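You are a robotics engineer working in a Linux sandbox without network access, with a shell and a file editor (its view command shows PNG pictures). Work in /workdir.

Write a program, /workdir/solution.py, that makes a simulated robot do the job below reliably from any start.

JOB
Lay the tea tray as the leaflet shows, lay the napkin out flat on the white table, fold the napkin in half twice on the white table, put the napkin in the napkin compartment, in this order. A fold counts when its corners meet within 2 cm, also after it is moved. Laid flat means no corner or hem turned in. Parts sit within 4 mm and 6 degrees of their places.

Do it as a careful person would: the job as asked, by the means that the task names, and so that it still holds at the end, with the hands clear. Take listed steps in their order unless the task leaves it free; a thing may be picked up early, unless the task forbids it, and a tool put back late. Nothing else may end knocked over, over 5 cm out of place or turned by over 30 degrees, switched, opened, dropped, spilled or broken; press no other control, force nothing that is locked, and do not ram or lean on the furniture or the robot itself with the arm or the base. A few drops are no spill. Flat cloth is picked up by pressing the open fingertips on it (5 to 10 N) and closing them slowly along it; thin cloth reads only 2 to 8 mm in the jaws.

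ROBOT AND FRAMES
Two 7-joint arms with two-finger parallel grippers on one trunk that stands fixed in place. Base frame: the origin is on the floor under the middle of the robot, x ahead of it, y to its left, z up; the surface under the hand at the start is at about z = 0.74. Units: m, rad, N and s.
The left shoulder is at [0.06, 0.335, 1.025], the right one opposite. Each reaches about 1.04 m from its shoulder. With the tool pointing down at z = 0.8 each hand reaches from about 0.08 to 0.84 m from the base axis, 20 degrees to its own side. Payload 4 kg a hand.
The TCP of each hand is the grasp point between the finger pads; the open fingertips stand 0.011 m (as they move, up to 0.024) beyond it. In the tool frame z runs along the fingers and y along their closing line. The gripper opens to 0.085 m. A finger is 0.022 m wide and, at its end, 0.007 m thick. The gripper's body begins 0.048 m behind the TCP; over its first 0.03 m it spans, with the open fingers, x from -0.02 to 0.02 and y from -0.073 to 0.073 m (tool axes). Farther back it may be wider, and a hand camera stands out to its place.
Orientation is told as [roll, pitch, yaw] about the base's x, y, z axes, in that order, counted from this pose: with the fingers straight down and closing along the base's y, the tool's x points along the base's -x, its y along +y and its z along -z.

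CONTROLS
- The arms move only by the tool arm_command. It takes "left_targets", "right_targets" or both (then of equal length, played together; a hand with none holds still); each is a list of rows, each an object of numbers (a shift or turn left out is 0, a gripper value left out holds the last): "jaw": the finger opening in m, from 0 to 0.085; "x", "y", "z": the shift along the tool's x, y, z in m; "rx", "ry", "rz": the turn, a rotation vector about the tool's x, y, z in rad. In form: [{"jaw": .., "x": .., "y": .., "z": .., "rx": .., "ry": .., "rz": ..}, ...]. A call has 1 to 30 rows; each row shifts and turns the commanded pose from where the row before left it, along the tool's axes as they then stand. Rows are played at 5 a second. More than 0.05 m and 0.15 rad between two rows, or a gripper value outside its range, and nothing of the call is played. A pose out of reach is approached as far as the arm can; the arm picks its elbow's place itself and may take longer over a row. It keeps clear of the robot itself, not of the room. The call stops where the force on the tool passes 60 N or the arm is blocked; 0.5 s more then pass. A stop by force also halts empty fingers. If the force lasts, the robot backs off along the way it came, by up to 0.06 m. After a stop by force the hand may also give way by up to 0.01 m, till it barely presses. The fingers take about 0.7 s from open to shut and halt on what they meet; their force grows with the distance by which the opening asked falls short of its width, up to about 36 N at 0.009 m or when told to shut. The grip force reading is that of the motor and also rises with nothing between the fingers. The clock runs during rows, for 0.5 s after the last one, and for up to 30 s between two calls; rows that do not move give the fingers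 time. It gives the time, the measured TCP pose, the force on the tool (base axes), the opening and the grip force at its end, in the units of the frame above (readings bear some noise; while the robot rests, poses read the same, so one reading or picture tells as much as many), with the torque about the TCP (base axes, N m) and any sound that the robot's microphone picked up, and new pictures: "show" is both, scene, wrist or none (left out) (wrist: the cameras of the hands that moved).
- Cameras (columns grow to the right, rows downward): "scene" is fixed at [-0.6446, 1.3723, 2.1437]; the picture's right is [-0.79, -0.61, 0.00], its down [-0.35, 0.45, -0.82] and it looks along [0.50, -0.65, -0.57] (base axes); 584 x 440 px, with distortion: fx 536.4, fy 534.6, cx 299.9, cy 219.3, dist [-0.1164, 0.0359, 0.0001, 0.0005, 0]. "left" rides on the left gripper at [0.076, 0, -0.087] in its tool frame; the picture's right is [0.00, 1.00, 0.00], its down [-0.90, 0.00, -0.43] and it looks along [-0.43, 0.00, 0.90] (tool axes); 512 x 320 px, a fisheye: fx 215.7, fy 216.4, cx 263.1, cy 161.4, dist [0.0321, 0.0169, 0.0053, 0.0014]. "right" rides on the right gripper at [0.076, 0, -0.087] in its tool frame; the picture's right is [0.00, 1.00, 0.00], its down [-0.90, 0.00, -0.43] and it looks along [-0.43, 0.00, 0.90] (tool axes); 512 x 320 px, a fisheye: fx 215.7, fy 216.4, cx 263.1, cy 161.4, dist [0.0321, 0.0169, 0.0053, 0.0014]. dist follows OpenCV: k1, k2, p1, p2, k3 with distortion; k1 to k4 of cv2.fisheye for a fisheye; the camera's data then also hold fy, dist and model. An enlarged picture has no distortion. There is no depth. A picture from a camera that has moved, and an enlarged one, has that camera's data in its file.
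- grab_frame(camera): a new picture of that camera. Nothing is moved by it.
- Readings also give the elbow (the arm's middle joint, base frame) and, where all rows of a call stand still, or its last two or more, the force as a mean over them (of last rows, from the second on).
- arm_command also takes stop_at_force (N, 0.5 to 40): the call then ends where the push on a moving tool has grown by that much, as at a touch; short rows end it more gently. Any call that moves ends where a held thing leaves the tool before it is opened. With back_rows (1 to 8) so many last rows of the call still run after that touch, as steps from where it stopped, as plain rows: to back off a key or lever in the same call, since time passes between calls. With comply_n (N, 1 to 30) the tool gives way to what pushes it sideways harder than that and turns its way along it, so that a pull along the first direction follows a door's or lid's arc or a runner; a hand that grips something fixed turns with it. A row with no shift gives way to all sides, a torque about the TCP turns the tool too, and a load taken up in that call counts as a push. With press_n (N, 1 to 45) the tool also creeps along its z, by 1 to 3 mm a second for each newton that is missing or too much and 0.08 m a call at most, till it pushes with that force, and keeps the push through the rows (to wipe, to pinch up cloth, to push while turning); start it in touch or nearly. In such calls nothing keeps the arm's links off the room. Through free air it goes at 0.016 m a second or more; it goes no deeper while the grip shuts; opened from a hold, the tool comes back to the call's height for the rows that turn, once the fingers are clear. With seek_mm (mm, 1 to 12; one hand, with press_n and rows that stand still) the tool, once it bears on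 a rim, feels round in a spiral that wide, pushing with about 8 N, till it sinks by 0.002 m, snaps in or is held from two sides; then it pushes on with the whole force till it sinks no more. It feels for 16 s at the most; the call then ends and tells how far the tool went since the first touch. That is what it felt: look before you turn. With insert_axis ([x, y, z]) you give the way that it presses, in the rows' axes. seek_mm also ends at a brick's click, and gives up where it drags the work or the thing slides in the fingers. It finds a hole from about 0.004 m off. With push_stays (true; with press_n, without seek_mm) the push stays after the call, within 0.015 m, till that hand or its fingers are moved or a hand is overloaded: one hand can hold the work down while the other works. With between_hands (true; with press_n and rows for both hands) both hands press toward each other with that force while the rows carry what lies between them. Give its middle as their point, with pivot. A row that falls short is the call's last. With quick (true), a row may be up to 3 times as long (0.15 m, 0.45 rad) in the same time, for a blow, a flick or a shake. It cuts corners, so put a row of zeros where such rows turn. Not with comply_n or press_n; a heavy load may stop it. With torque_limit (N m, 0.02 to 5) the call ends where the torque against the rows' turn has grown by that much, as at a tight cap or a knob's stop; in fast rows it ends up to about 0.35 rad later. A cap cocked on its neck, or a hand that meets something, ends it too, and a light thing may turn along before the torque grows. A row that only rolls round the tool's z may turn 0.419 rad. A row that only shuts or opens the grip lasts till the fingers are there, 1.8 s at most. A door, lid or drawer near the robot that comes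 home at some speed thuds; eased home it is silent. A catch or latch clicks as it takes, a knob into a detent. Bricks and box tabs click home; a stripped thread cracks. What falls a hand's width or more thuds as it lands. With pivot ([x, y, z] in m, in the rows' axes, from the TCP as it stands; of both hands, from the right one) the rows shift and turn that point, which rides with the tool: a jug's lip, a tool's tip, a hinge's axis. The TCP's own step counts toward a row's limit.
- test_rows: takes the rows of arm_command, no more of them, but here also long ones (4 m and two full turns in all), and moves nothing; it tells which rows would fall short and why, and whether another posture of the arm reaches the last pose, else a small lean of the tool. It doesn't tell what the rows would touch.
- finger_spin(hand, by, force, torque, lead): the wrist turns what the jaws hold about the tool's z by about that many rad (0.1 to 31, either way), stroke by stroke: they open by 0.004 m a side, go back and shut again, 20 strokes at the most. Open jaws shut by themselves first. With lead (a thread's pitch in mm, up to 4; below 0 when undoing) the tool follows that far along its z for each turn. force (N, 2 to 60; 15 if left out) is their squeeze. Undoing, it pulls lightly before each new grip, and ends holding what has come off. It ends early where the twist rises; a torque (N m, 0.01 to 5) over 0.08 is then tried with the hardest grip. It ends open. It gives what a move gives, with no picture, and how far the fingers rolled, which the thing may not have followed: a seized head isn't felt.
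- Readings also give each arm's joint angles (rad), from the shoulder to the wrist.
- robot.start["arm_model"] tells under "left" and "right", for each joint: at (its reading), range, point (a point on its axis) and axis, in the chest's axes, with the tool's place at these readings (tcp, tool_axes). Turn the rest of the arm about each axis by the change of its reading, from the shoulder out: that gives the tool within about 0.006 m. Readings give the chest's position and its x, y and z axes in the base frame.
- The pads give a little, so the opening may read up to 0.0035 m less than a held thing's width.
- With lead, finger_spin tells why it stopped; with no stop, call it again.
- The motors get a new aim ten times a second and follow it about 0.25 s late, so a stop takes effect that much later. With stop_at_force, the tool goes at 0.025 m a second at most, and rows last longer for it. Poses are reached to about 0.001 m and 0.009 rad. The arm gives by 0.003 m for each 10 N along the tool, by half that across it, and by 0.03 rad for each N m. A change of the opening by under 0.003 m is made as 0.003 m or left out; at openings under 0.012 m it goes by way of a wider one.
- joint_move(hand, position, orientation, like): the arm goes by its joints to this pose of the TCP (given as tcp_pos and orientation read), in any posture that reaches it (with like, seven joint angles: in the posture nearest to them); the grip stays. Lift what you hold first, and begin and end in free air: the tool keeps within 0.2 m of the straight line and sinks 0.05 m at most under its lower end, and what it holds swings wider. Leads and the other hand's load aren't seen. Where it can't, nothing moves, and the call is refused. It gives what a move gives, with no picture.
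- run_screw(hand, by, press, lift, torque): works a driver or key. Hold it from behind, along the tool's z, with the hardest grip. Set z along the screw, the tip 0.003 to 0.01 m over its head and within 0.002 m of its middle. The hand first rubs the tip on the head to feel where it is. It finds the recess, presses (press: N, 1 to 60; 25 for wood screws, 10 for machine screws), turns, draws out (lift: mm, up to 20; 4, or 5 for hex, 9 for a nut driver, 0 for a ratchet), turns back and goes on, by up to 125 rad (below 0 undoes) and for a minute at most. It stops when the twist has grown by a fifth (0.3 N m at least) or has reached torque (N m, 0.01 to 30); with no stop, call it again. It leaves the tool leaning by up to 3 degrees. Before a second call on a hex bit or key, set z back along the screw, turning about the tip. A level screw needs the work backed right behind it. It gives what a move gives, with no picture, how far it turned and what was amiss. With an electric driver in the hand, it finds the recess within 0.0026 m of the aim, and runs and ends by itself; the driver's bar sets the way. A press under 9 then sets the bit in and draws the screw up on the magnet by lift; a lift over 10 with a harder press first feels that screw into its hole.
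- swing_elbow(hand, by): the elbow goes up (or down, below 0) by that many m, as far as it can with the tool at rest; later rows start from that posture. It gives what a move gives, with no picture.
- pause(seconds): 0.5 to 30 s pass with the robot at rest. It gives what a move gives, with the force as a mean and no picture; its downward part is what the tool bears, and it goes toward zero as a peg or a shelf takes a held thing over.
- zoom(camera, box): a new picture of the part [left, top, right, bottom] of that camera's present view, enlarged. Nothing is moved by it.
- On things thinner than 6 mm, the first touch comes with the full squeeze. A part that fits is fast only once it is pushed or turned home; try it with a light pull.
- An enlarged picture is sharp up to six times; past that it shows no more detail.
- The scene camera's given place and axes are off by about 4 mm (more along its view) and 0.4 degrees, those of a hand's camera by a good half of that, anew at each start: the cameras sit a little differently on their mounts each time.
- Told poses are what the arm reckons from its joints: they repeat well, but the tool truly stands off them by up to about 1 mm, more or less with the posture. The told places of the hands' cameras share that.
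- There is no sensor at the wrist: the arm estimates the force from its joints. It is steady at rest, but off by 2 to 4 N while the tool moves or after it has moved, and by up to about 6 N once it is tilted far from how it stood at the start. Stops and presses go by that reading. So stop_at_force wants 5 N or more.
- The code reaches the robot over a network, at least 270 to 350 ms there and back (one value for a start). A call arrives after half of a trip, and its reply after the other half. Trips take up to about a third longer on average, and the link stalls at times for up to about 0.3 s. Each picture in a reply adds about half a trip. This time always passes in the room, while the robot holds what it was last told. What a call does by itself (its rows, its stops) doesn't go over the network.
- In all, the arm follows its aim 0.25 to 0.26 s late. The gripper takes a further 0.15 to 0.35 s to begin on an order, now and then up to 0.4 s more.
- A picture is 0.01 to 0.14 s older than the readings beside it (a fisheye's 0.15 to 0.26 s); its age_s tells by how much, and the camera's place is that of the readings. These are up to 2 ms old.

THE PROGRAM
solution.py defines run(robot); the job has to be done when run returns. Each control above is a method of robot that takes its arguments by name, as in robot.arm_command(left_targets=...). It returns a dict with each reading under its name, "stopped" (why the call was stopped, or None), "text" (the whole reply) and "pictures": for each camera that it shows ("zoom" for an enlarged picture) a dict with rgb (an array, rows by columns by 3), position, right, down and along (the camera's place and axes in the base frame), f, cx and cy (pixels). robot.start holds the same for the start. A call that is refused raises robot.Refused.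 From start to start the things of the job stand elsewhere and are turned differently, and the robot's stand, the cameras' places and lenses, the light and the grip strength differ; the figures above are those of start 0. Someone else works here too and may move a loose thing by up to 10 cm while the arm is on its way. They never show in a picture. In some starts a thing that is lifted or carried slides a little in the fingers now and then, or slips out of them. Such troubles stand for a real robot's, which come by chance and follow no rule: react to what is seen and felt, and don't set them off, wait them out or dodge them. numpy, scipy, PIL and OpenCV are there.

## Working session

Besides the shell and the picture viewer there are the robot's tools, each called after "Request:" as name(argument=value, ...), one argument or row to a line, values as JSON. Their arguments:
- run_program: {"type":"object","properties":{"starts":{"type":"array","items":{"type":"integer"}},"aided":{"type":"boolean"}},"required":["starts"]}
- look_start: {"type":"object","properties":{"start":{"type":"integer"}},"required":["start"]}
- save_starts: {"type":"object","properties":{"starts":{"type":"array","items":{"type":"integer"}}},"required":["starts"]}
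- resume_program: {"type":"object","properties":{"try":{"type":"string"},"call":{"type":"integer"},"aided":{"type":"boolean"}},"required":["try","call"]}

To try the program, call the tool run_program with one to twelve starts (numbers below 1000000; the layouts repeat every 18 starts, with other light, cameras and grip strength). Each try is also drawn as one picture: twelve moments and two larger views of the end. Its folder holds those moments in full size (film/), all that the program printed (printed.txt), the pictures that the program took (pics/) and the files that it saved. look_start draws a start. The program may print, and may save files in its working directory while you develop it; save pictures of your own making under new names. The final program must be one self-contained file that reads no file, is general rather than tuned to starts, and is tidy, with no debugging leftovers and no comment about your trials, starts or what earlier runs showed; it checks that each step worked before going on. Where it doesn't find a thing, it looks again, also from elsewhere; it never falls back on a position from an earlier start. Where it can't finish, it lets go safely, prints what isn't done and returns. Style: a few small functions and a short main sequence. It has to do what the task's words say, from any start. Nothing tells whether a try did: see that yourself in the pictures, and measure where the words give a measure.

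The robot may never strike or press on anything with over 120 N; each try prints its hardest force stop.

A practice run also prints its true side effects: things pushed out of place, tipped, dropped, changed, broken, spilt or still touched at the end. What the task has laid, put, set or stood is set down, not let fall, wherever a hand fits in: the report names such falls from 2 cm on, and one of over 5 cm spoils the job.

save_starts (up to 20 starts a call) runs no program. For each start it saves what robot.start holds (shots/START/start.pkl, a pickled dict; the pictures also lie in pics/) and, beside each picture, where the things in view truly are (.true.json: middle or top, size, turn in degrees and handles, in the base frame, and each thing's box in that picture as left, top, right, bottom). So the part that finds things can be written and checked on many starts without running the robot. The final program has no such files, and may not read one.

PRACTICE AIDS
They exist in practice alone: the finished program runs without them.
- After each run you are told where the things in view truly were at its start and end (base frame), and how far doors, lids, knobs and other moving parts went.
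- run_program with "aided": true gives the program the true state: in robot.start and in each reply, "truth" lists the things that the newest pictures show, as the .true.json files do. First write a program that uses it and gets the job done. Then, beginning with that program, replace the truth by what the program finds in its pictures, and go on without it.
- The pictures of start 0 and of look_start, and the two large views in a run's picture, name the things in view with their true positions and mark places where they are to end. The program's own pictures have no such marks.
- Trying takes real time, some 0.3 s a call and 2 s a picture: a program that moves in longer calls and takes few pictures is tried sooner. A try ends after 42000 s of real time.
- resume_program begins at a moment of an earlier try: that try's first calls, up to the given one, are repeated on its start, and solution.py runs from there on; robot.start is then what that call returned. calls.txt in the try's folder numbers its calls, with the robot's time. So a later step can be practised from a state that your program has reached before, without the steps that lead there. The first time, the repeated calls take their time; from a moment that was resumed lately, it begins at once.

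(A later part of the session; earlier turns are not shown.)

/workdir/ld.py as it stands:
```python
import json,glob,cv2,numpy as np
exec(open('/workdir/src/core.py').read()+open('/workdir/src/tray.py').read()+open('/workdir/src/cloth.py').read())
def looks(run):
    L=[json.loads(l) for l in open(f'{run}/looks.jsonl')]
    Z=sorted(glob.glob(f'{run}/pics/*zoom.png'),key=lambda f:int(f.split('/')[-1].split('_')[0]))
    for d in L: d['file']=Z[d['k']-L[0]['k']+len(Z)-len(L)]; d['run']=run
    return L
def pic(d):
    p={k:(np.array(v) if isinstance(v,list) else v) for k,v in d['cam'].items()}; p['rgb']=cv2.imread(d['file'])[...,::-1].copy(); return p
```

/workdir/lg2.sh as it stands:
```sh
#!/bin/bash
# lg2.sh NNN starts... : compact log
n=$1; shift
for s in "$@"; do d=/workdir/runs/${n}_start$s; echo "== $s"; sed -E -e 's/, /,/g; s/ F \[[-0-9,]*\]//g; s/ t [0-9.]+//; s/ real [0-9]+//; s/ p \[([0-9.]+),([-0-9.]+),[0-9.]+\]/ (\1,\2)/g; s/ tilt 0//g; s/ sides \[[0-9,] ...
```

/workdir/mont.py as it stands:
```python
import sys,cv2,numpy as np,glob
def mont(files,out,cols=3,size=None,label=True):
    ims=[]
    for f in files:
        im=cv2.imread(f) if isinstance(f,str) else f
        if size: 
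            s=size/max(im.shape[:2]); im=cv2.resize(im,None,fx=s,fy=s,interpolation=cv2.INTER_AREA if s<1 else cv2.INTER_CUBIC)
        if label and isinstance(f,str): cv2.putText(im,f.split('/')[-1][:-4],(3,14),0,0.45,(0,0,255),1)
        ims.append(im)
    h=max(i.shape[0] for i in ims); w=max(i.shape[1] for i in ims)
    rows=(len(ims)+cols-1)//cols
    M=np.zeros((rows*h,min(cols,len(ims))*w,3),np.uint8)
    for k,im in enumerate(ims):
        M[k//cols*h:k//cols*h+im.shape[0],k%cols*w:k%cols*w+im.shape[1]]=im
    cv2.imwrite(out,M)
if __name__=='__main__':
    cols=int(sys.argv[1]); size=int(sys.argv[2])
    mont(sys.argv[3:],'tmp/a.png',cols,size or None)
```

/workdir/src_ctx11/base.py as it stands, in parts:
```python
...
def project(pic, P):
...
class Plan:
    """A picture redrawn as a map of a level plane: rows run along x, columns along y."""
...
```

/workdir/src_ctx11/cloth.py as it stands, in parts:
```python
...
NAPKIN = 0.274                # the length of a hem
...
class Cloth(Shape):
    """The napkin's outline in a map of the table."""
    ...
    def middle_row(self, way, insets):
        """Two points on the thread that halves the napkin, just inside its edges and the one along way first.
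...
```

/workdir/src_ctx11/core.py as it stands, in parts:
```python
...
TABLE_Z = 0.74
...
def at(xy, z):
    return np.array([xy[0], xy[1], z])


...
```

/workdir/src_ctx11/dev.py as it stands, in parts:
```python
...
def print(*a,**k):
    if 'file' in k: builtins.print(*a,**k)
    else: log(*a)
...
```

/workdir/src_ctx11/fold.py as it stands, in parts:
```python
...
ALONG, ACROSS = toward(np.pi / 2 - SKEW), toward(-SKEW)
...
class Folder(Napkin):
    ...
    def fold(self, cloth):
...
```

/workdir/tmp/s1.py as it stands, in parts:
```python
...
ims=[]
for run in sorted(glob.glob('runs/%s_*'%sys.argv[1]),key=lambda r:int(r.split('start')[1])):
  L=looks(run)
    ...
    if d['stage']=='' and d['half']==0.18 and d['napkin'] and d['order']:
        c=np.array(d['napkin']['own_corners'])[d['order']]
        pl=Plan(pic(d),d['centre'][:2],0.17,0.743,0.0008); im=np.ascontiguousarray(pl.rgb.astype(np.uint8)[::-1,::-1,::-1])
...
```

View /workdir/tmp/a.png

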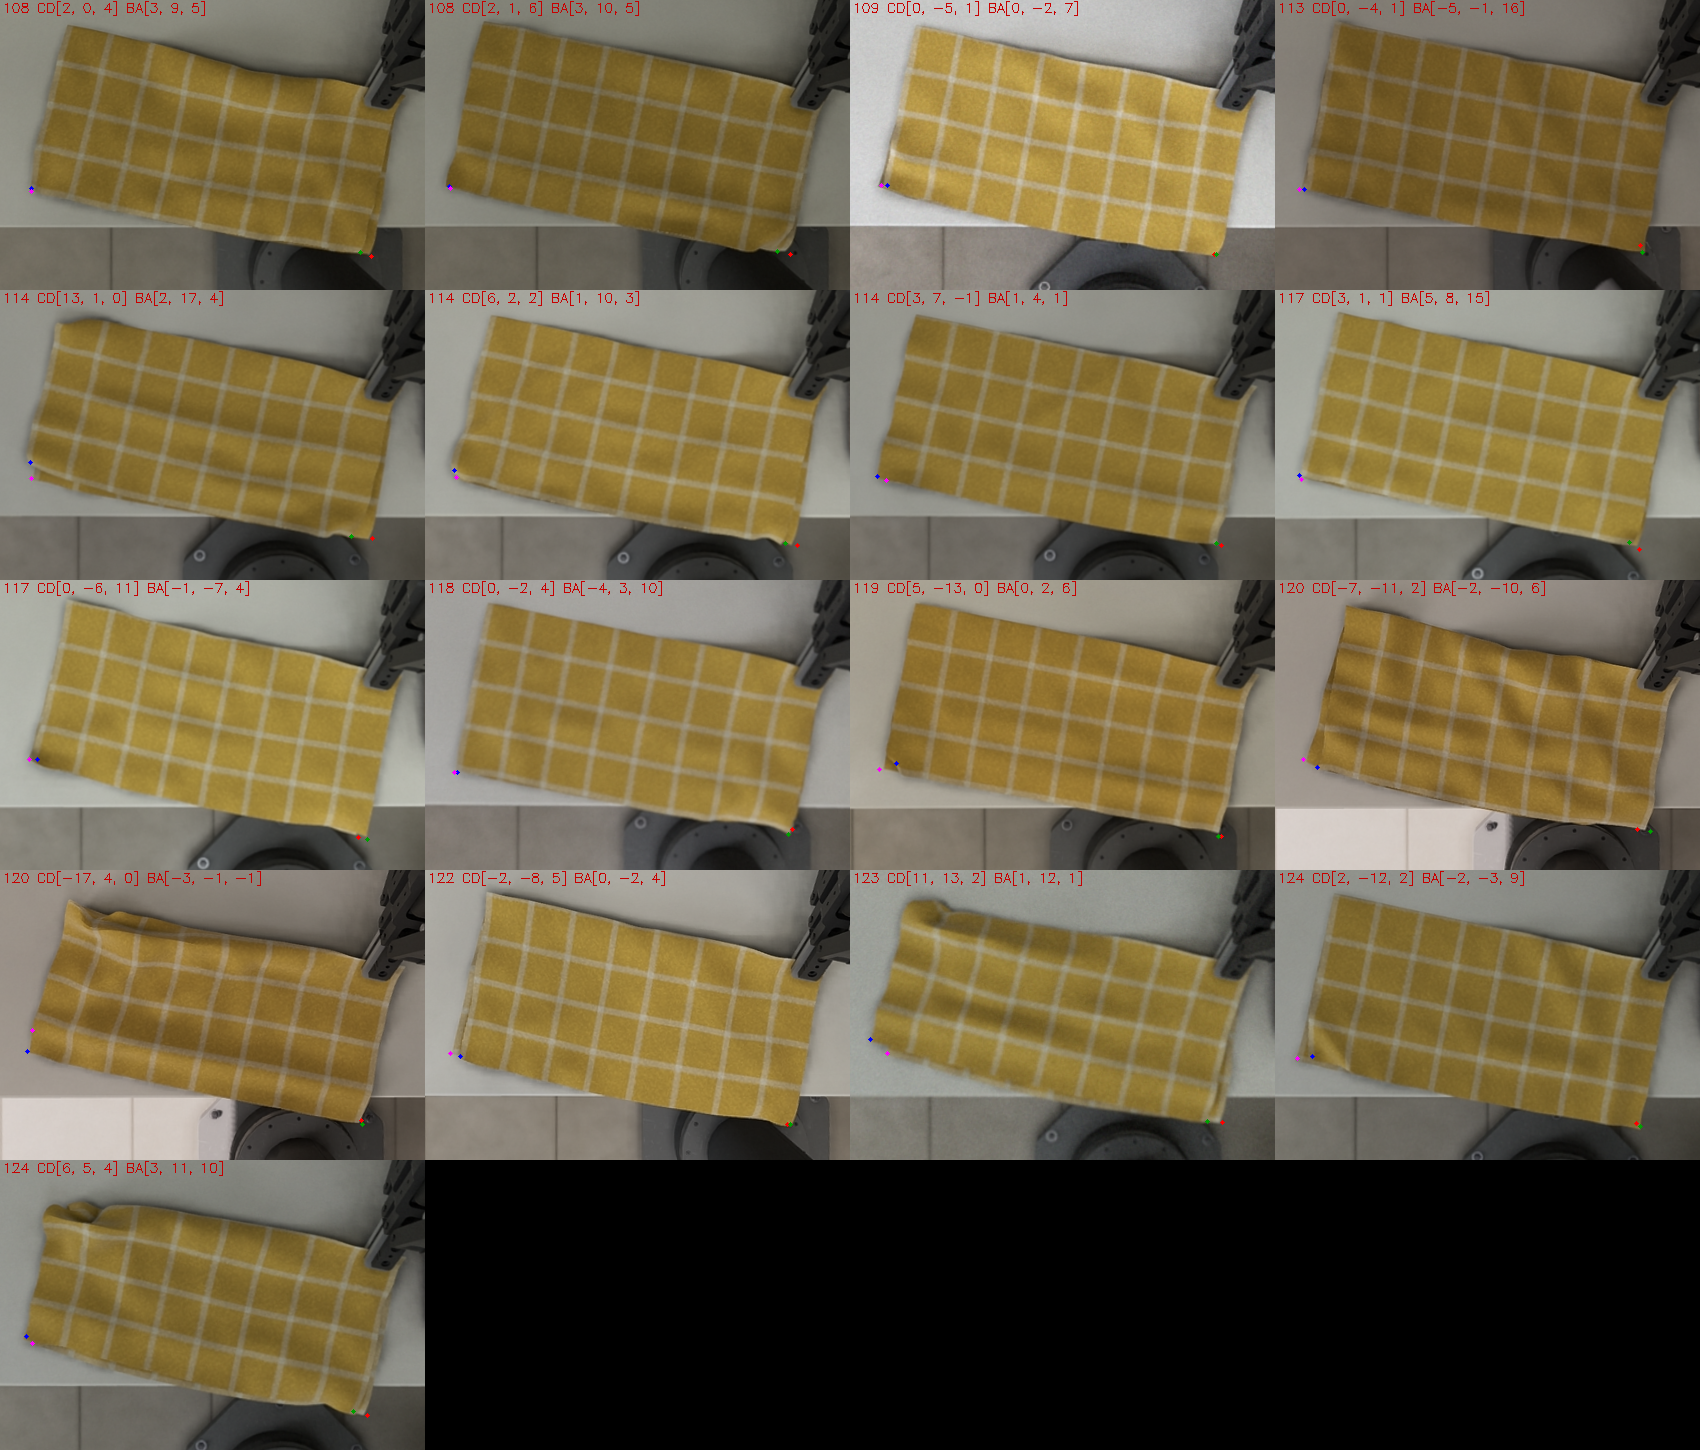

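```bash
cd /workdir && for s in 108 109 113 114 117 118 119 120 122 123 124; do awk -v s=$s '/gaps/{g=$0} /^VIEW.*area (0.9|1.0)/{v=$0} /ORDER/{print s, $0; print "   ", g; sub(/.*misfit/,"",v); print "    ",v}' runs/069_start$s/log.txt | sed -E 's/, /,/g; s/ +/ /g; s/gap //g' | paste - - - | cut -c1-220; done
```

```text
108 ORDER ABCD [2,3,0,1] z [2,4,5,1]	 gaps c3 3.5 z 4 in 0 | c2 0.8 z 2 in -1 | c1 -1.3 z 1 in -0 | c0 3.7 z 5 in 3	 [6,9] open 0.96 hems [267,271,268,271] z [5,1,2,4] top 17
108 ORDER ABCD [0,1,2,3] z [2,1,3,1]	 gaps c1 3.9 z 1 in 2 | c0 3.6 z 2 in -1 | c3 2.1 z 1 in 1 | c2 1.4 z 3 in 1	 [5,4] open 0.99 hems [277,270,273,271] z [2,1,3,1] top 8
109 ORDER ABCD [3,2,1,0] z [1,1,11,1]	 gaps c2 2.2 z 1 in 1 | c3 1.4 z 1 in -2 | c0 3.4 z 1 in -0 | c1 4.5 z 11 in 5	 [6,6] open 0.95 hems [268,255,269,273] z [1,11,1,1] top 11
113 ORDER ABCD [1,2,3,0] z [7,4,1,2]	 gaps c2 2.1 z 4 in -1 | c1 2.8 z 7 in 1 | c0 2.1 z 2 in 0 | c3 0.5 z 1 in 0	 [3,3] open 0.98 hems [273,275,268,273] z [2,7,4,1] top 9
114 ORDER ABCD [2,1,0,3] z [1,1,1,1]	 gaps c1 7.1 z 1 in 6 | c2 1.5 z 1 in 2 | c3 4.3 z 1 in 2 | c0 6.5 z 1 in 4	 [10,7] open 0.98 hems [267,264,270,272] z [1,1,1,1] top 11
114 ORDER ABCD [2,1,0,3] z [1,2,1,4]	 gaps c1 1.3 z 2 in 0 | c2 1.5 z 1 in -1 | c3 2.2 z 4 in -1 | c0 4.2 z 1 in 3	 [5,3] open 0.98 hems [265,272,275,275] z [1,2,1,4] top 10
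114 ORDER ABCD [0,3,2,1] z [1,1,1,1]	 gaps c3 1.4 z 1 in 0 | c0 4.2 z 1 in -1 | c1 1.8 z 1 in -0 | c2 -0.0 z 1 in 0	 [4,4] open 0.98 hems [269,269,273,278] z [1,1,1,1] top 8
117 ORDER ABCD [2,1,0,3] z [1,10,1,1]	 gaps c1 5.4 z 10 in 9 | c2 -0.9 z 1 in -2 | c3 0.4 z 1 in -4 | c0 3.5 z 1 in 1	 [3,3] open 0.98 hems [274,270,267,276] z [1,10,1,1] top 10
117 ORDER ABCD [3,2,1,0] z [1,4,12,1]	 gaps c2 -0.6 z 4 in -1 | c3 3.4 z 1 in 1 | c0 -0.6 z 1 in -4 | c1 3.9 z 12 in 3	 [6,9] open 0.96 hems [268,256,274,276] z [1,12,4,1] top 12
118 ORDER ABCD [2,1,0,3] z [1,1,6,1]	 gaps c1 1.5 z 1 in 2 | c2 3.6 z 1 in 5 | c3 2.7 z 1 in -0 | c0 3.6 z 6 in -0	 [5,4] open 0.98 hems [270,271,264,276] z [6,1,1,1] top 8
119 ORDER ABCD [1,0,3,2] z [1,2,1,1]	 gaps c0 3.9 z 2 in -0 | c1 0.4 z 1 in 3 | c2 0.6 z 1 in 1 | c3 5.2 z 1 in 1	 [5,3] open 0.98 hems [271,274,276,268] z [2,1,1,1] top 7
120 ORDER ABCD [1,0,3,2] z [9,2,1,3]	 gaps c0 1.4 z 2 in -5 | c1 2.9 z 9 in 3 | c2 -3.5 z 3 in -5 | c3 1.4 z 1 in 0	 [4,5] open 0.93 hems [271,258,265,267] z [2,9,3,1] top 14
120 ORDER ABCD [0,1,2,3] z [1,1,1,3]	 gaps c1 0.6 z 1 in 0 | c0 2.9 z 1 in -2 | c3 -2.1 z 3 in -5 | c2 0.7 z 1 in 2	 [3,3] open 0.94 hems [260,271,276,269] z [1,1,1,3] top 8
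122 ORDER ABCD [3,2,1,0] z [1,2,4,2]	 gaps c2 0.6 z 2 in 1 | c3 1.6 z 1 in -0 | c0 2.9 z 2 in -3 | c1 4.3 z 4 in 3	 [5,4] open 0.97 hems [270,265,269,275] z [2,4,2,1] top 9
123 ORDER ABCD [0,3,2,1] z [1,1,3,1]	 gaps c3 2.0 z 1 in 3 | c0 5.0 z 1 in -1 | c1 3.5 z 1 in -0 | c2 0.0 z 3 in 1	 [6,4] open 0.98 hems [268,271,268,276] z [1,1,3,1] top 7
124 ORDER ABCD [1,2,3,0] z [1,3,4,1]	 gaps c2 0.7 z 3 in -0 | c1 3.0 z 1 in -1 | c0 2.1 z 1 in -3 | c3 7.0 z 4 in 8	 [8,5] open 0.99 hems [269,272,273,265] z [1,1,3,4] top 7
124 ORDER ABCD [0,1,2,3] z [1,10,5,7]	 gaps c1 6.0 z 10 in 5 | c0 2.1 z 1 in -2 | c3 0.8 z 7 in -1 | c2 0.7 z 5 in 1	 [3,2] open 0.97 hems [270,266,270,272] z [1,10,5,7] top 10
```

```bash
cd /workdir && nproc && cat > tmp/s2.py <<'EOF'
from ld import *
import mont,sys
ims=[]
for run in sorted(glob.glob('runs/%s_*'%sys.argv[1]),key=lambda r:int(r.split('start')[1])):
  L=looks(run)
  for i,d in enumerate(L):
    if d['stage']=='stow' and d['hand']=='left' and d['half']==0.06 and d['napkin']:
        c=np.array(d['napkin']['own_corners'])[d['order']]
        j=max(k for k in range(i) if L[k]['stage']=='close'); c0=np.array(L[j]['napkin']['own_corners'])[d['order']]
        f=lambda c:' '.join('%s'%np.round(1000*(q-at(np.median(c,0),TABLE_Z))).astype(int).tolist() for q in c).replace(', ',',')
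        print(run[14:],'before',f(c0),'| after',f(c), 'slides',sum(L[k]['stage']=='stow' for k in range(j,i)))
        im=cv2.imread(d['file']); p=pic(d)
        for k,q in enumerate(c):
            u=project(p,q).astype(int); cv2.circle(im,tuple(u.tolist()),3,[(0,0,255),(0,160,0),(255,0,0),(255,0,255)][k],1)
        u=project(p,np.median(c,0)).astype(int); im=cv2.getRectSubPix(im,(280,280),tuple(map(float,u)))
        cv2.putText(im,run[14:],(2,12),0,0.45,(0,0,200),1); ims.append(im)
mont.mont(ims,'tmp/a.png',6)
EOF
PYTHONPATH=.:$PYTHONPATH python3 tmp/s2.py 069; for s in 0 1 2 3 4 5 6 7 8 9 10 11 12 13 14 15 16 17; do f=runs/066_start$s/log.txt; [ -f $f ] && echo "== $s" && grep -E "tr stow|tr let|area 0.2.*SPREAD" $f | sed -E 's/, /,/g; s/ +/ /g; s/VIEW.*over//' | awk '/SPREAD/{print "V",$4,"top",$NF; next} /tr stow/{print "   ",$4,$5,$NF}' | tr '\n' ' ' | tr -s ' ' | cut -c1-400; echo; done 2>/dev/null | grep -v '^$'
```

```text
2
108 before [-1,0,5] [4,-2,5] [1,1,4] [-3,0,1] | after [-2,0,-2] [3,-1,-3] [0,2,-5] [0,0,-10] slides 1
108 before [-7,-4,10] [11,-12,10] [-1,4,6] [1,5,1] | after [-7,-4,6] [10,-9,8] [-3,4,3] [3,6,-7] slides 1
109 before [-1,-3,9] [2,1,8] [0,-1,8] [0,3,8] | after [-1,-4,-1] [4,2,0] [1,-2,-2] [-1,2,-3] slides 1
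113 before [1,0,8] [5,4,2] [-1,-2,2] [-1,0,1] | after [-5,-1,1] [1,5,-5] [0,-4,-12] [0,1,-13] slides 1
114 before [-2,-2,10] [2,-7,6] [4,2,1] [-3,2,1] | after [-4,-1,4] [0,-6,0] [3,3,-6] [0,1,-11] slides 1
114 before [-2,-4,9] [1,-4,6] [4,6,2] [-1,4,1] | after [-6,-4,1] [-2,-3,-1] [2,5,-8] [3,3,-13] slides 1
114 before [4,0,4] [10,0,7] [-4,0,3] [-5,-5,3] | after [3,0,-2] [7,1,3] [-3,0,-5] [-4,-5,-5] slides 1
117 before [2,-1,8] [5,-3,4] [-2,1,2] [-3,2,1] | after [-1,-1,3] [3,-2,0] [-2,1,-4] [1,1,-11] slides 1
117 before [-7,-7,9] [2,1,10] [-2,-1,11] [3,3,6] | after [-6,-8,3] [2,1,5] [-2,-1,5] [3,2,-4] slides 1
118 before [-1,-4,17] [0,-8,15] [0,4,4] [1,8,1] | after [-3,-5,0] [-1,-17,1] [1,5,-5] [7,8,-13] slides 1
120 before [-7,-9,8] [0,4,2] [0,-4,2] [5,4,1] | after [-8,-9,4] [-1,5,-2] [1,-4,-2] [5,4,-5] slides 1
120 before [-1,-7,9] [1,0,10] [-8,0,1] [20,0,1] | after [-1,-8,6] [1,1,7] [-6,-1,-8] [19,2,1] slides 1
122 before [12,-55,3] [0,-4,16] [-2,4,4] [0,12,1] | after [13,-54,1] [-2,-5,10] [-4,5,-1] [2,13,-13] slides 1
123 before [5,3,8] [2,-3,7] [-2,4,1] [-7,-12,1] | after [2,2,2] [1,-3,1] [-2,2,-8] [-1,-14,-13] slides 1
124 before [-1,-2,8] [6,4,3] [1,-6,6] [-3,2,4] | after [0,-1,3] [5,4,0] [0,-5,1] [-1,1,-8] slides 1
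124 before [0,-2,5] [0,-4,4] [0,4,3] [1,2,1] | after [-2,-2,-1] [1,-4,-3] [-1,5,-4] [8,2,-12] slides 1
== 0
== 2
V 10 top 18 V 12 top 17 2.8 85.3 15 2.8 2.4 15 2.4 2.0 14 2.4 2.0 14 2.4 2.0 14 2.4 2.4 14 V 9 top 20 V 9 top 20 V 9 top 20 V 15 top 17 V 15 top 17 3.2 85.3 13 3.2 2.4 13 2.8 2.4 13 2.8 2.4 13 2.8 2.4 13 2.8 2.4 13 V 13 top 25 
== 3
V 11 top 16 V 14 top 14 2.7 85.0 10 2.7 3.5 10 2.7 2.3 11 2.7 2.3 11 2.7 2.3 11 2.7 2.7 11 V 20 top 36 V 20 top 36 V 20 top 36 
== 5
== 7
V 11 top 12 V 17 top 13 2.9 85.3 5 2.9 2.3 5 2.9 2.0 6 2.9 2.0 5 2.9 2.0 5 2.9 2.9 5 V 23 top 29 V 23 top 29 V 23 top 29 V 38 top 27 V 60 top 32 
== 8
V 14 top 19 V 13 top 16 4.1 85.3 13 4.1 9.7 13 2.4 9.7 13 2.4 9.7 13 2.4 9.7 13 2.4 9.7 13 V 15 top 31 
== 10
== 11
== 13
== 14
V 9 top 28 V 9 top 29 2.9 84.8 7 2.9 3.2 7 2.9 2.9 7 2.9 2.9 8 2.9 2.9 7 2.9 3.2 8 V 10 top 23 V 10 top 23 V 10 top 23 
== 16
== 17
V 25 top 19 V 25 top 19 3.3 85.1 27 3.3 2.2 27 3.3 1.9 27 3.3 1.9 26 3.3 1.9 26 3.3 3.3 25 V 25 top 25 V 25 top 25 V 25 top 25 V 13 top 14 V 14 top 14 4.4 84.7 12 4.4 2.2 13 3.0 1.9 12 3.0 1.9 13 3.0 1.9 12 3.3 3.0 12 V 18 top 32 
```

View /workdir/tmp/a.png

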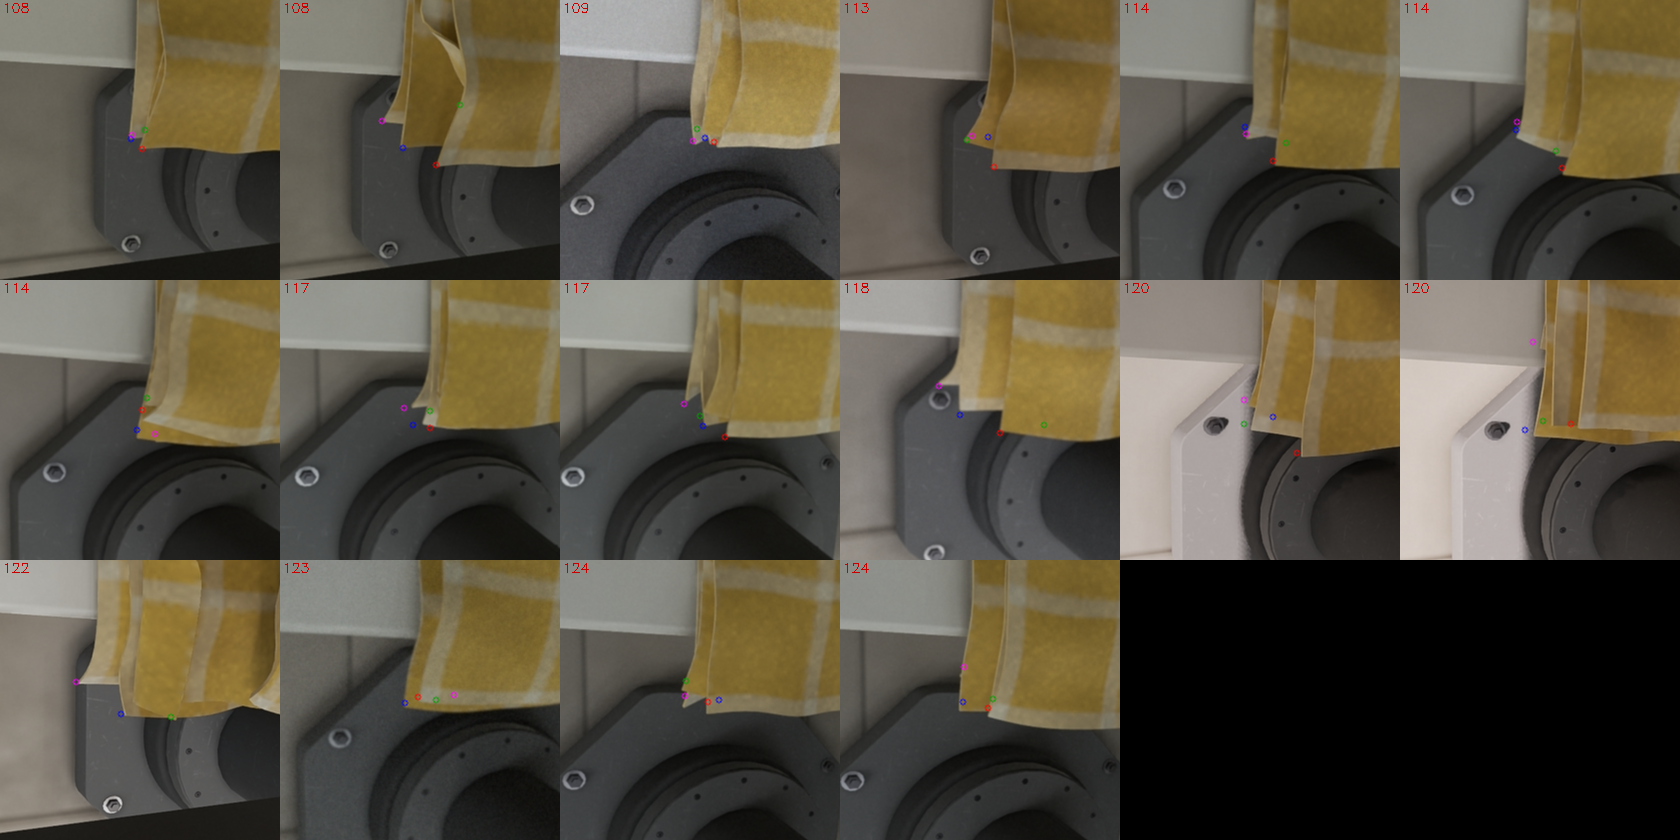

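```bash
cd /workdir && for s in 108 109 113 114 117 118 120 123 124; do echo "== $s"; awk '/edge err/{e=$3} /DO stow/{p=1;n=0} p&&/corner seen/{n++; if(n==2) print "edge",e,$0} p&&/STOP|REACH/{print} /tr stow/{p=0}' runs/069_start$s/log.txt | sed -E 's/, /,/g; s/ +/ /g' | cut -c1-150; done; grep -n "" runs/069_start124/calls.txt | sed -n '268,284p' | cut -c1-220; ls runs/069_start124/ | head -8;  ls runs/069_start124/pics | sed -n '60,66p'
```

```text
== 108
edge 0.9 corner seen; true at [[-1,-3],[4,-4],[1,-1],[1,-3]]
edge -0.1 corner seen; true at [[-1,-9],[16,-14],[3,-1],[8,1]]
== 109
edge -0.3 corner seen; true at [[-2,-6],[2,-1],[-1,-4],[-2,-1]]
== 113
edge 0.8 corner seen; true at [[-3,-7],[3,-2],[2,-10],[2,-6]]
== 114
edge -0.8 corner seen; true at [[3,-2],[7,-7],[10,2],[7,0]]
edge -0.8 corner seen; true at [[3,-5],[7,-4],[11,4],[12,2]]
 STOPPED stopped in row 2 (left hand): the held thing left the tool; the commanded pose is now the measured one
edge -0.8 corner seen; true at [[8,-2],[12,-1],[2,-2],[1,-7]]
== 117
edge 2.3 corner seen; true at [[1,0],[5,-1],[0,2],[3,2]]
edge 1.3 corner seen; true at [[-2,-8],[5,0],[2,-1],[6,1]]
== 118
edge 0.8 corner seen; true at [[1,-6],[3,-18],[5,3],[11,6]]
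== 120
 STOPPED stopped in row 2 (left hand): the held thing left the tool; the commanded pose is now the measured one
edge 0.3 corner seen; true at [[-2,-10],[5,3],[7,-5],[11,2]]
 STOPPED stopped in row 2 (left hand): the held thing left the tool; the commanded pose is now the measured one
edge 0.3 corner seen; true at [[5,-8],[6,0],[0,-1],[25,1]]
== 123
 STOPPED stopped in row 2 (left hand): the held thing left the tool; the commanded pose is now the measured one
edge -1.1 corner seen; true at [[4,-3],[3,-8],[0,-3],[1,-19]]
== 124
edge -1.9 corner seen; true at [[0,-7],[5,-2],[0,-11],[-1,-5]]
edge -1.9 corner seen; true at [[2,-9],[4,-11],[3,-3],[11,-6]]
268:268 650.0 s zoom
269:269 652.9 s arm_command
270:270 653.2 s zoom
271:271 656.5 s arm_command
272:272 656.8 s zoom
273:273 660.8 s arm_command
274:274 661.2 s zoom
275:275 664.4 s arm_command
276:276 664.7 s zoom
277:277 667.9 s arm_command
278:278 668.3 s zoom
279:279 671.2 s arm_command
280:280 674.3 s arm_command
281:281 674.7 s zoom
282:282 679.0 s arm_command
283:283 684.9 s arm_command
284:284 686.0 s arm_command
calls.txt
film
film.png
log.txt
looks.jsonl
pics
printed.txt
solution.py
104_zoom.png
107_zoom.json
107_zoom.png
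109_zoom.json
109_zoom.png
112_zoom.json
112_zoom.png
```

```bash
cd /workdir && cat > tmp/s3.py <<'EOF'
from ld import *
import mont,sys
exec(open('src/fold.py').read())
ims=[]
for run in sorted(glob.glob('runs/%s_*'%sys.argv[1]),key=lambda r:int(r.split('start')[1])):
  L=looks(run)
  for i,d in enumerate(L):
    if d['stage']=='' and d['half']==0.18 and d['napkin'] and d['order']:
        c=np.array(d['napkin']['own_corners'])[d['order']]
        corner=np.array(d['centre'][:2])-NAPKIN*(ALONG/2+ACROSS/4)
        print(run[14:],'across ABCD',np.round(1000*(c[:,:2]-corner)@ACROSS).astype(int).tolist(),'along',np.round(1000*(c[:,:2]-corner)@ALONG).astype(int).tolist(),'z',np.round(1000*(c[:,2]-TABLE_Z)).astype(int).tolist())
        if len(sys.argv)>2 and run[14:] in sys.argv[2:]:
            pl=Plan(pic(d),corner+0.25*ALONG+0.12*ACROSS,0.05,0.745,0.00035); im=np.ascontiguousarray(pl.rgb.astype(np.uint8)[::-1,::-1,::-1]); cv2.putText(im,run[14:],(2,12),0,0.45,(0,0,200),1)
            p=L[i-1]; cl=Cloth(Plan(pic(p),p['centre'][:2],0.33,0.742)); e=cl.middle_row(Y,(0.016,0.016))[0]
            pl=Plan(pic(p),e,0.05,0.742,0.00035); im2=np.ascontiguousarray(pl.rgb.astype(np.uint8)[::-1,::-1,::-1]); cv2.circle(im2,(143,143),3,(0,0,255),-1)
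            ims.append(np.vstack([im2,im]))
if ims: mont.mont(ims,'tmp/a.png',6)
EOF
PYTHONPATH=.:$PYTHONPATH python3 tmp/s3.py 069 114 120 123 124 109
```

```text
108 across ABCD [1, 2, -1, -3] along [-7, 2, 270, 270] z [-4, 1, 5, 1]
108 across ABCD [0, 1, 0, -2] along [-2, 8, 276, 275] z [-11, -6, 7, 1]
109 across ABCD [0, 1, 3, 2] along [-1, -3, 266, 271] z [-9, -2, 12, 11]
113 across ABCD [8, 3, -2, -3] along [-1, -3, 272, 276] z [-12, 4, 2, 1]
114 across ABCD [6, 5, 12, -1] along [-7, 10, 274, 270] z [-5, -1, 1, 1]
114 across ABCD [1, 0, 6, 0] along [-8, 2, 273, 270] z [-4, -1, 3, 1]
114 across ABCD [1, 1, 0, -1] along [-7, -3, 273, 266] z [-3, -2, 4, 5]
117 across ABCD [-3, 0, 1, -2] along [-2, 7, 276, 274] z [-4, 11, 2, 1]
117 across ABCD [-3, -2, 8, 7] along [3, -4, 267, 273] z [-4, 0, 18, 7]
118 across ABCD [5, 0, -3, -4] along [-2, 0, 269, 271] z [-8, 2, 5, 1]
119 across ABCD [0, 0, 6, -2] along [-7, -5, 260, 271] z [-5, 1, 1, 1]
120 across ABCD [5, 5, 2, 6] along [1, -9, 262, 274] z [-13, -7, 3, 1]
120 across ABCD [3, 1, 4, 22] along [2, 0, 275, 274] z [-3, -4, 1, 1]
122 across ABCD [0, 0, 2, 2] along [0, -2, 268, 276] z [-5, -1, 6, 1]
123 across ABCD [4, 2, 12, 4] along [-7, 5, 282, 267] z [-1, 0, 3, 1]
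124 across ABCD [1, -1, 2, -2] along [1, -2, 266, 277] z [-8, 1, 6, 4]
124 across ABCD [1, 1, 8, 3] along [-4, 8, 276, 270] z [-6, 4, 5, 1]
```

View /workdir/tmp/a.png

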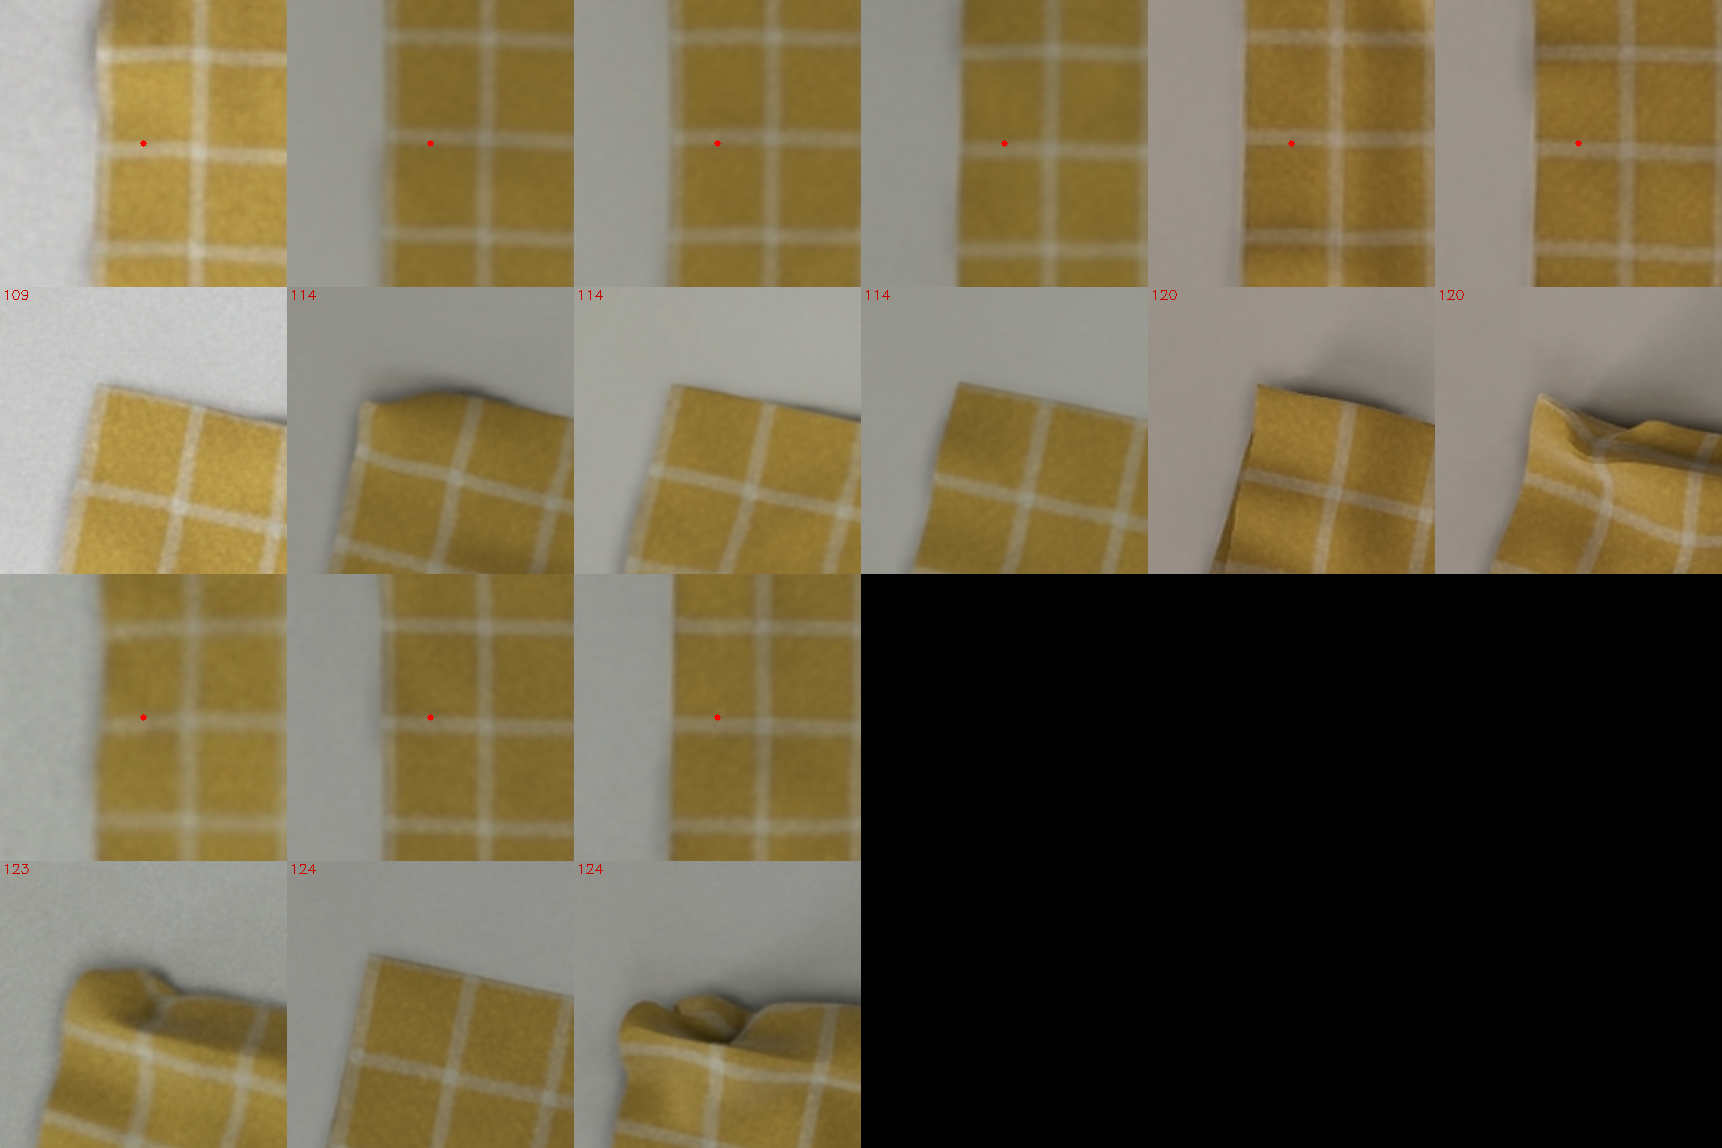

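```bash
cd /workdir && W=140 ./lg2.sh 069 112 | head -70; python3 mont.py 8 220 runs/069_start112/v*.png
```

```text
== 112
TRAY off 2.4 1.7 1.7 1.7 0.4 2.4
edge err 0.7
V0 area 0.25 misfit [15,19] hems [76,53,142,151] z [1,14,1,1] top 48
DO untangle
V1 area 0.25 misfit [15,20] hems [76,53,142,151] z [1,14,1,1] top 48
  pinched | l jaw 2.3 (0.43,0.172) yaw 140
V2 area 0.36 misfit [39,29] hems [150,101,227,210] z [5,1,16,1] top 28
V3 area 0.40 misfit [37,28] hems [150,101,232,214] z [5,1,6,1] top 23
  pinched | l jaw 6.0 (0.478,0.391) yaw 104 tilt 1
V4 area 0.25 misfit [13,9] hems [60,37,256,224] z [1,15,20,6] top 37
V5 area 0.30 misfit [20,13] hems [63,36,260,224] z [1,15,1,7] top 25
  pinched | l jaw 2.1 (0.484,0.402) yaw 116
V6 area 0.36 misfit [24,22] hems [196,51,246,217] z [1,13,38,7] top 38
  pinched | r jaw 2.9 (0.534,0.159) yaw -81
V7 area 0.21 misfit [5,22] hems [182,151,55,112] z [13,1,2,1] top 48
  pinched | l jaw 2.1 (0.464,0.107) yaw 145 tilt 16
V8 area 0.41 misfit [20,39] hems [257,226,244,236] z [1,18,9,4] top 35
DO untangle
V9 area 0.41 misfit [18,38] hems [257,226,244,236] z [1,18,9,4] top 35
  pinched | l jaw 0.8 (0.553,0.156) yaw 187
V10 area 0.42 misfit [21,35] hems [258,231,243,238] z [1,9,11,5] top 36
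  pinched | l jaw 1.6 (0.558,0.158) yaw 170
V11 area 0.32 misfit [28,17] hems [78,204,228,77] z [1,7,20,0] top 45
V12 area 0.37 misfit [23,17] hems [78,203,229,78] z [1,5,21,0] top 44
  pinched | l jaw 1.6 (0.461,0.399) yaw 118
V13 area 0.37 misfit [34,18] hems [123,218,135,195] z [1,1,1,5] top 30
V14 area 0.40 misfit [39,18] hems [124,221,138,194] z [1,1,1,5] top 30
  pinched | l jaw 2.1 (0.478,0.394) yaw 278
V15 area 0.39 misfit [36,28] hems [94,230,162,152] z [15,6,1,1] top 39
  pinched | r jaw 2.1 (0.425,0.12) yaw -96
V16 area 0.43 misfit [6,12] hems [253,238,239,231] z [5,7,3,9] top 24
  pinched | l jaw 2.9 (0.525,0.168) yaw 187
V17 area 0.40 misfit [30,61] hems [248,220,226,232] z [13,2,4,9] top 22
  pinched | l jaw 2.9 (0.502,0.146) yaw 199 tilt 4
V18 area 0.37 misfit [142,84] hems [238,202,208,221] z [20,4,12,9] top 27
  pinched | l jaw 2.3 (0.489,0.128) yaw 191 tilt 16
V19 area 0.35 misfit [626,30] hems [244,204,204,230] z [1,7,14,7] top 33
DO untangle
V20 area 0.35 misfit [13,18] hems [244,204,204,230] z [1,7,14,7] top 33
  pinched | l jaw 2.3 (0.57,0.22) yaw 135 tilt 1
V21 area 0.39 misfit [26,15] hems [211,154,169,204] z [1,11,3,1] top 33
V22 area 0.44 misfit [88,60] hems [211,158,172,204] z [1,1,3,1] top 33
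  pinched | l jaw 2.1 (0.479,0.409) yaw 101
V23 area 0.40 misfit [23,14] hems [187,168,192,185] z [1,3,1,8] top 34
  pinched | r jaw 2.1 (0.561,0.123) yaw -75
V25 area 0.44 misfit [11,11] hems [250,254,250,220] z [1,8,2,18] top 31
  pinched | l jaw 2.3 (0.525,0.176) yaw 190
V26 area 0.43 misfit [12,11] hems [260,240,239,241] z [2,6,3,1] top 22
DO untangle
V27 area 0.43 misfit [10,11] hems [260,240,239,241] z [2,6,3,1] top 22
  pinched | l jaw 2.3 (0.516,0.246) yaw 141 tilt 1
V28 area 0.41 misfit [16,11] hems [195,167,158,201] z [1,33,1,9] top 35
V29 area 0.46 misfit [20,11] hems [195,173,163,201] z [1,1,1,9] top 33
  pinched | l jaw 2.1 (0.485,0.408) yaw 255
V30 area 0.42 misfit [33,19] hems [211,165,176,204] z [1,11,1,9] top 35
  pinched | r jaw 2.1 (0.57,0.121) yaw -68
V32 area 0.44 misfit [10,7] hems [241,250,247,232] z [1,16,4,23] top 30
  pinched | l jaw 2.9 (0.522,0.174) yaw 191
V33 area 0.40 misfit [2,7] hems [233,221,237,217] z [6,13,13,23] top 30
  pinched | l jaw 2.9 (0.499,0.15) yaw 194 tilt 4
V34 area 0.36 misfit [9,20] hems [216,206,221,201] z [13,12,25,23] top 34
  pinched | l jaw 3.1 (0.484,0.143) yaw 170 tilt 4
PRINT Spreading the napkin: the left hand could not take a corner
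V35 area 0.25 misfit [9,31] hems [88,181,200,67] z [0,12,7,10] top 38
DO untangle
V36 area 0.25 misfit [8,30] hems [88,181,200,67] z [0,12,7,10] top 38
  pinched | l jaw 2.9 (0.461,0.27) yaw 95
V37 area 0.30 misfit [17,16] hems [81,243,235,99] z [1,24,8,10] top 41
V38 area 0.34 misfit [11,13] hems [81,248,240,99] z [1,7,8,10] top 39
```

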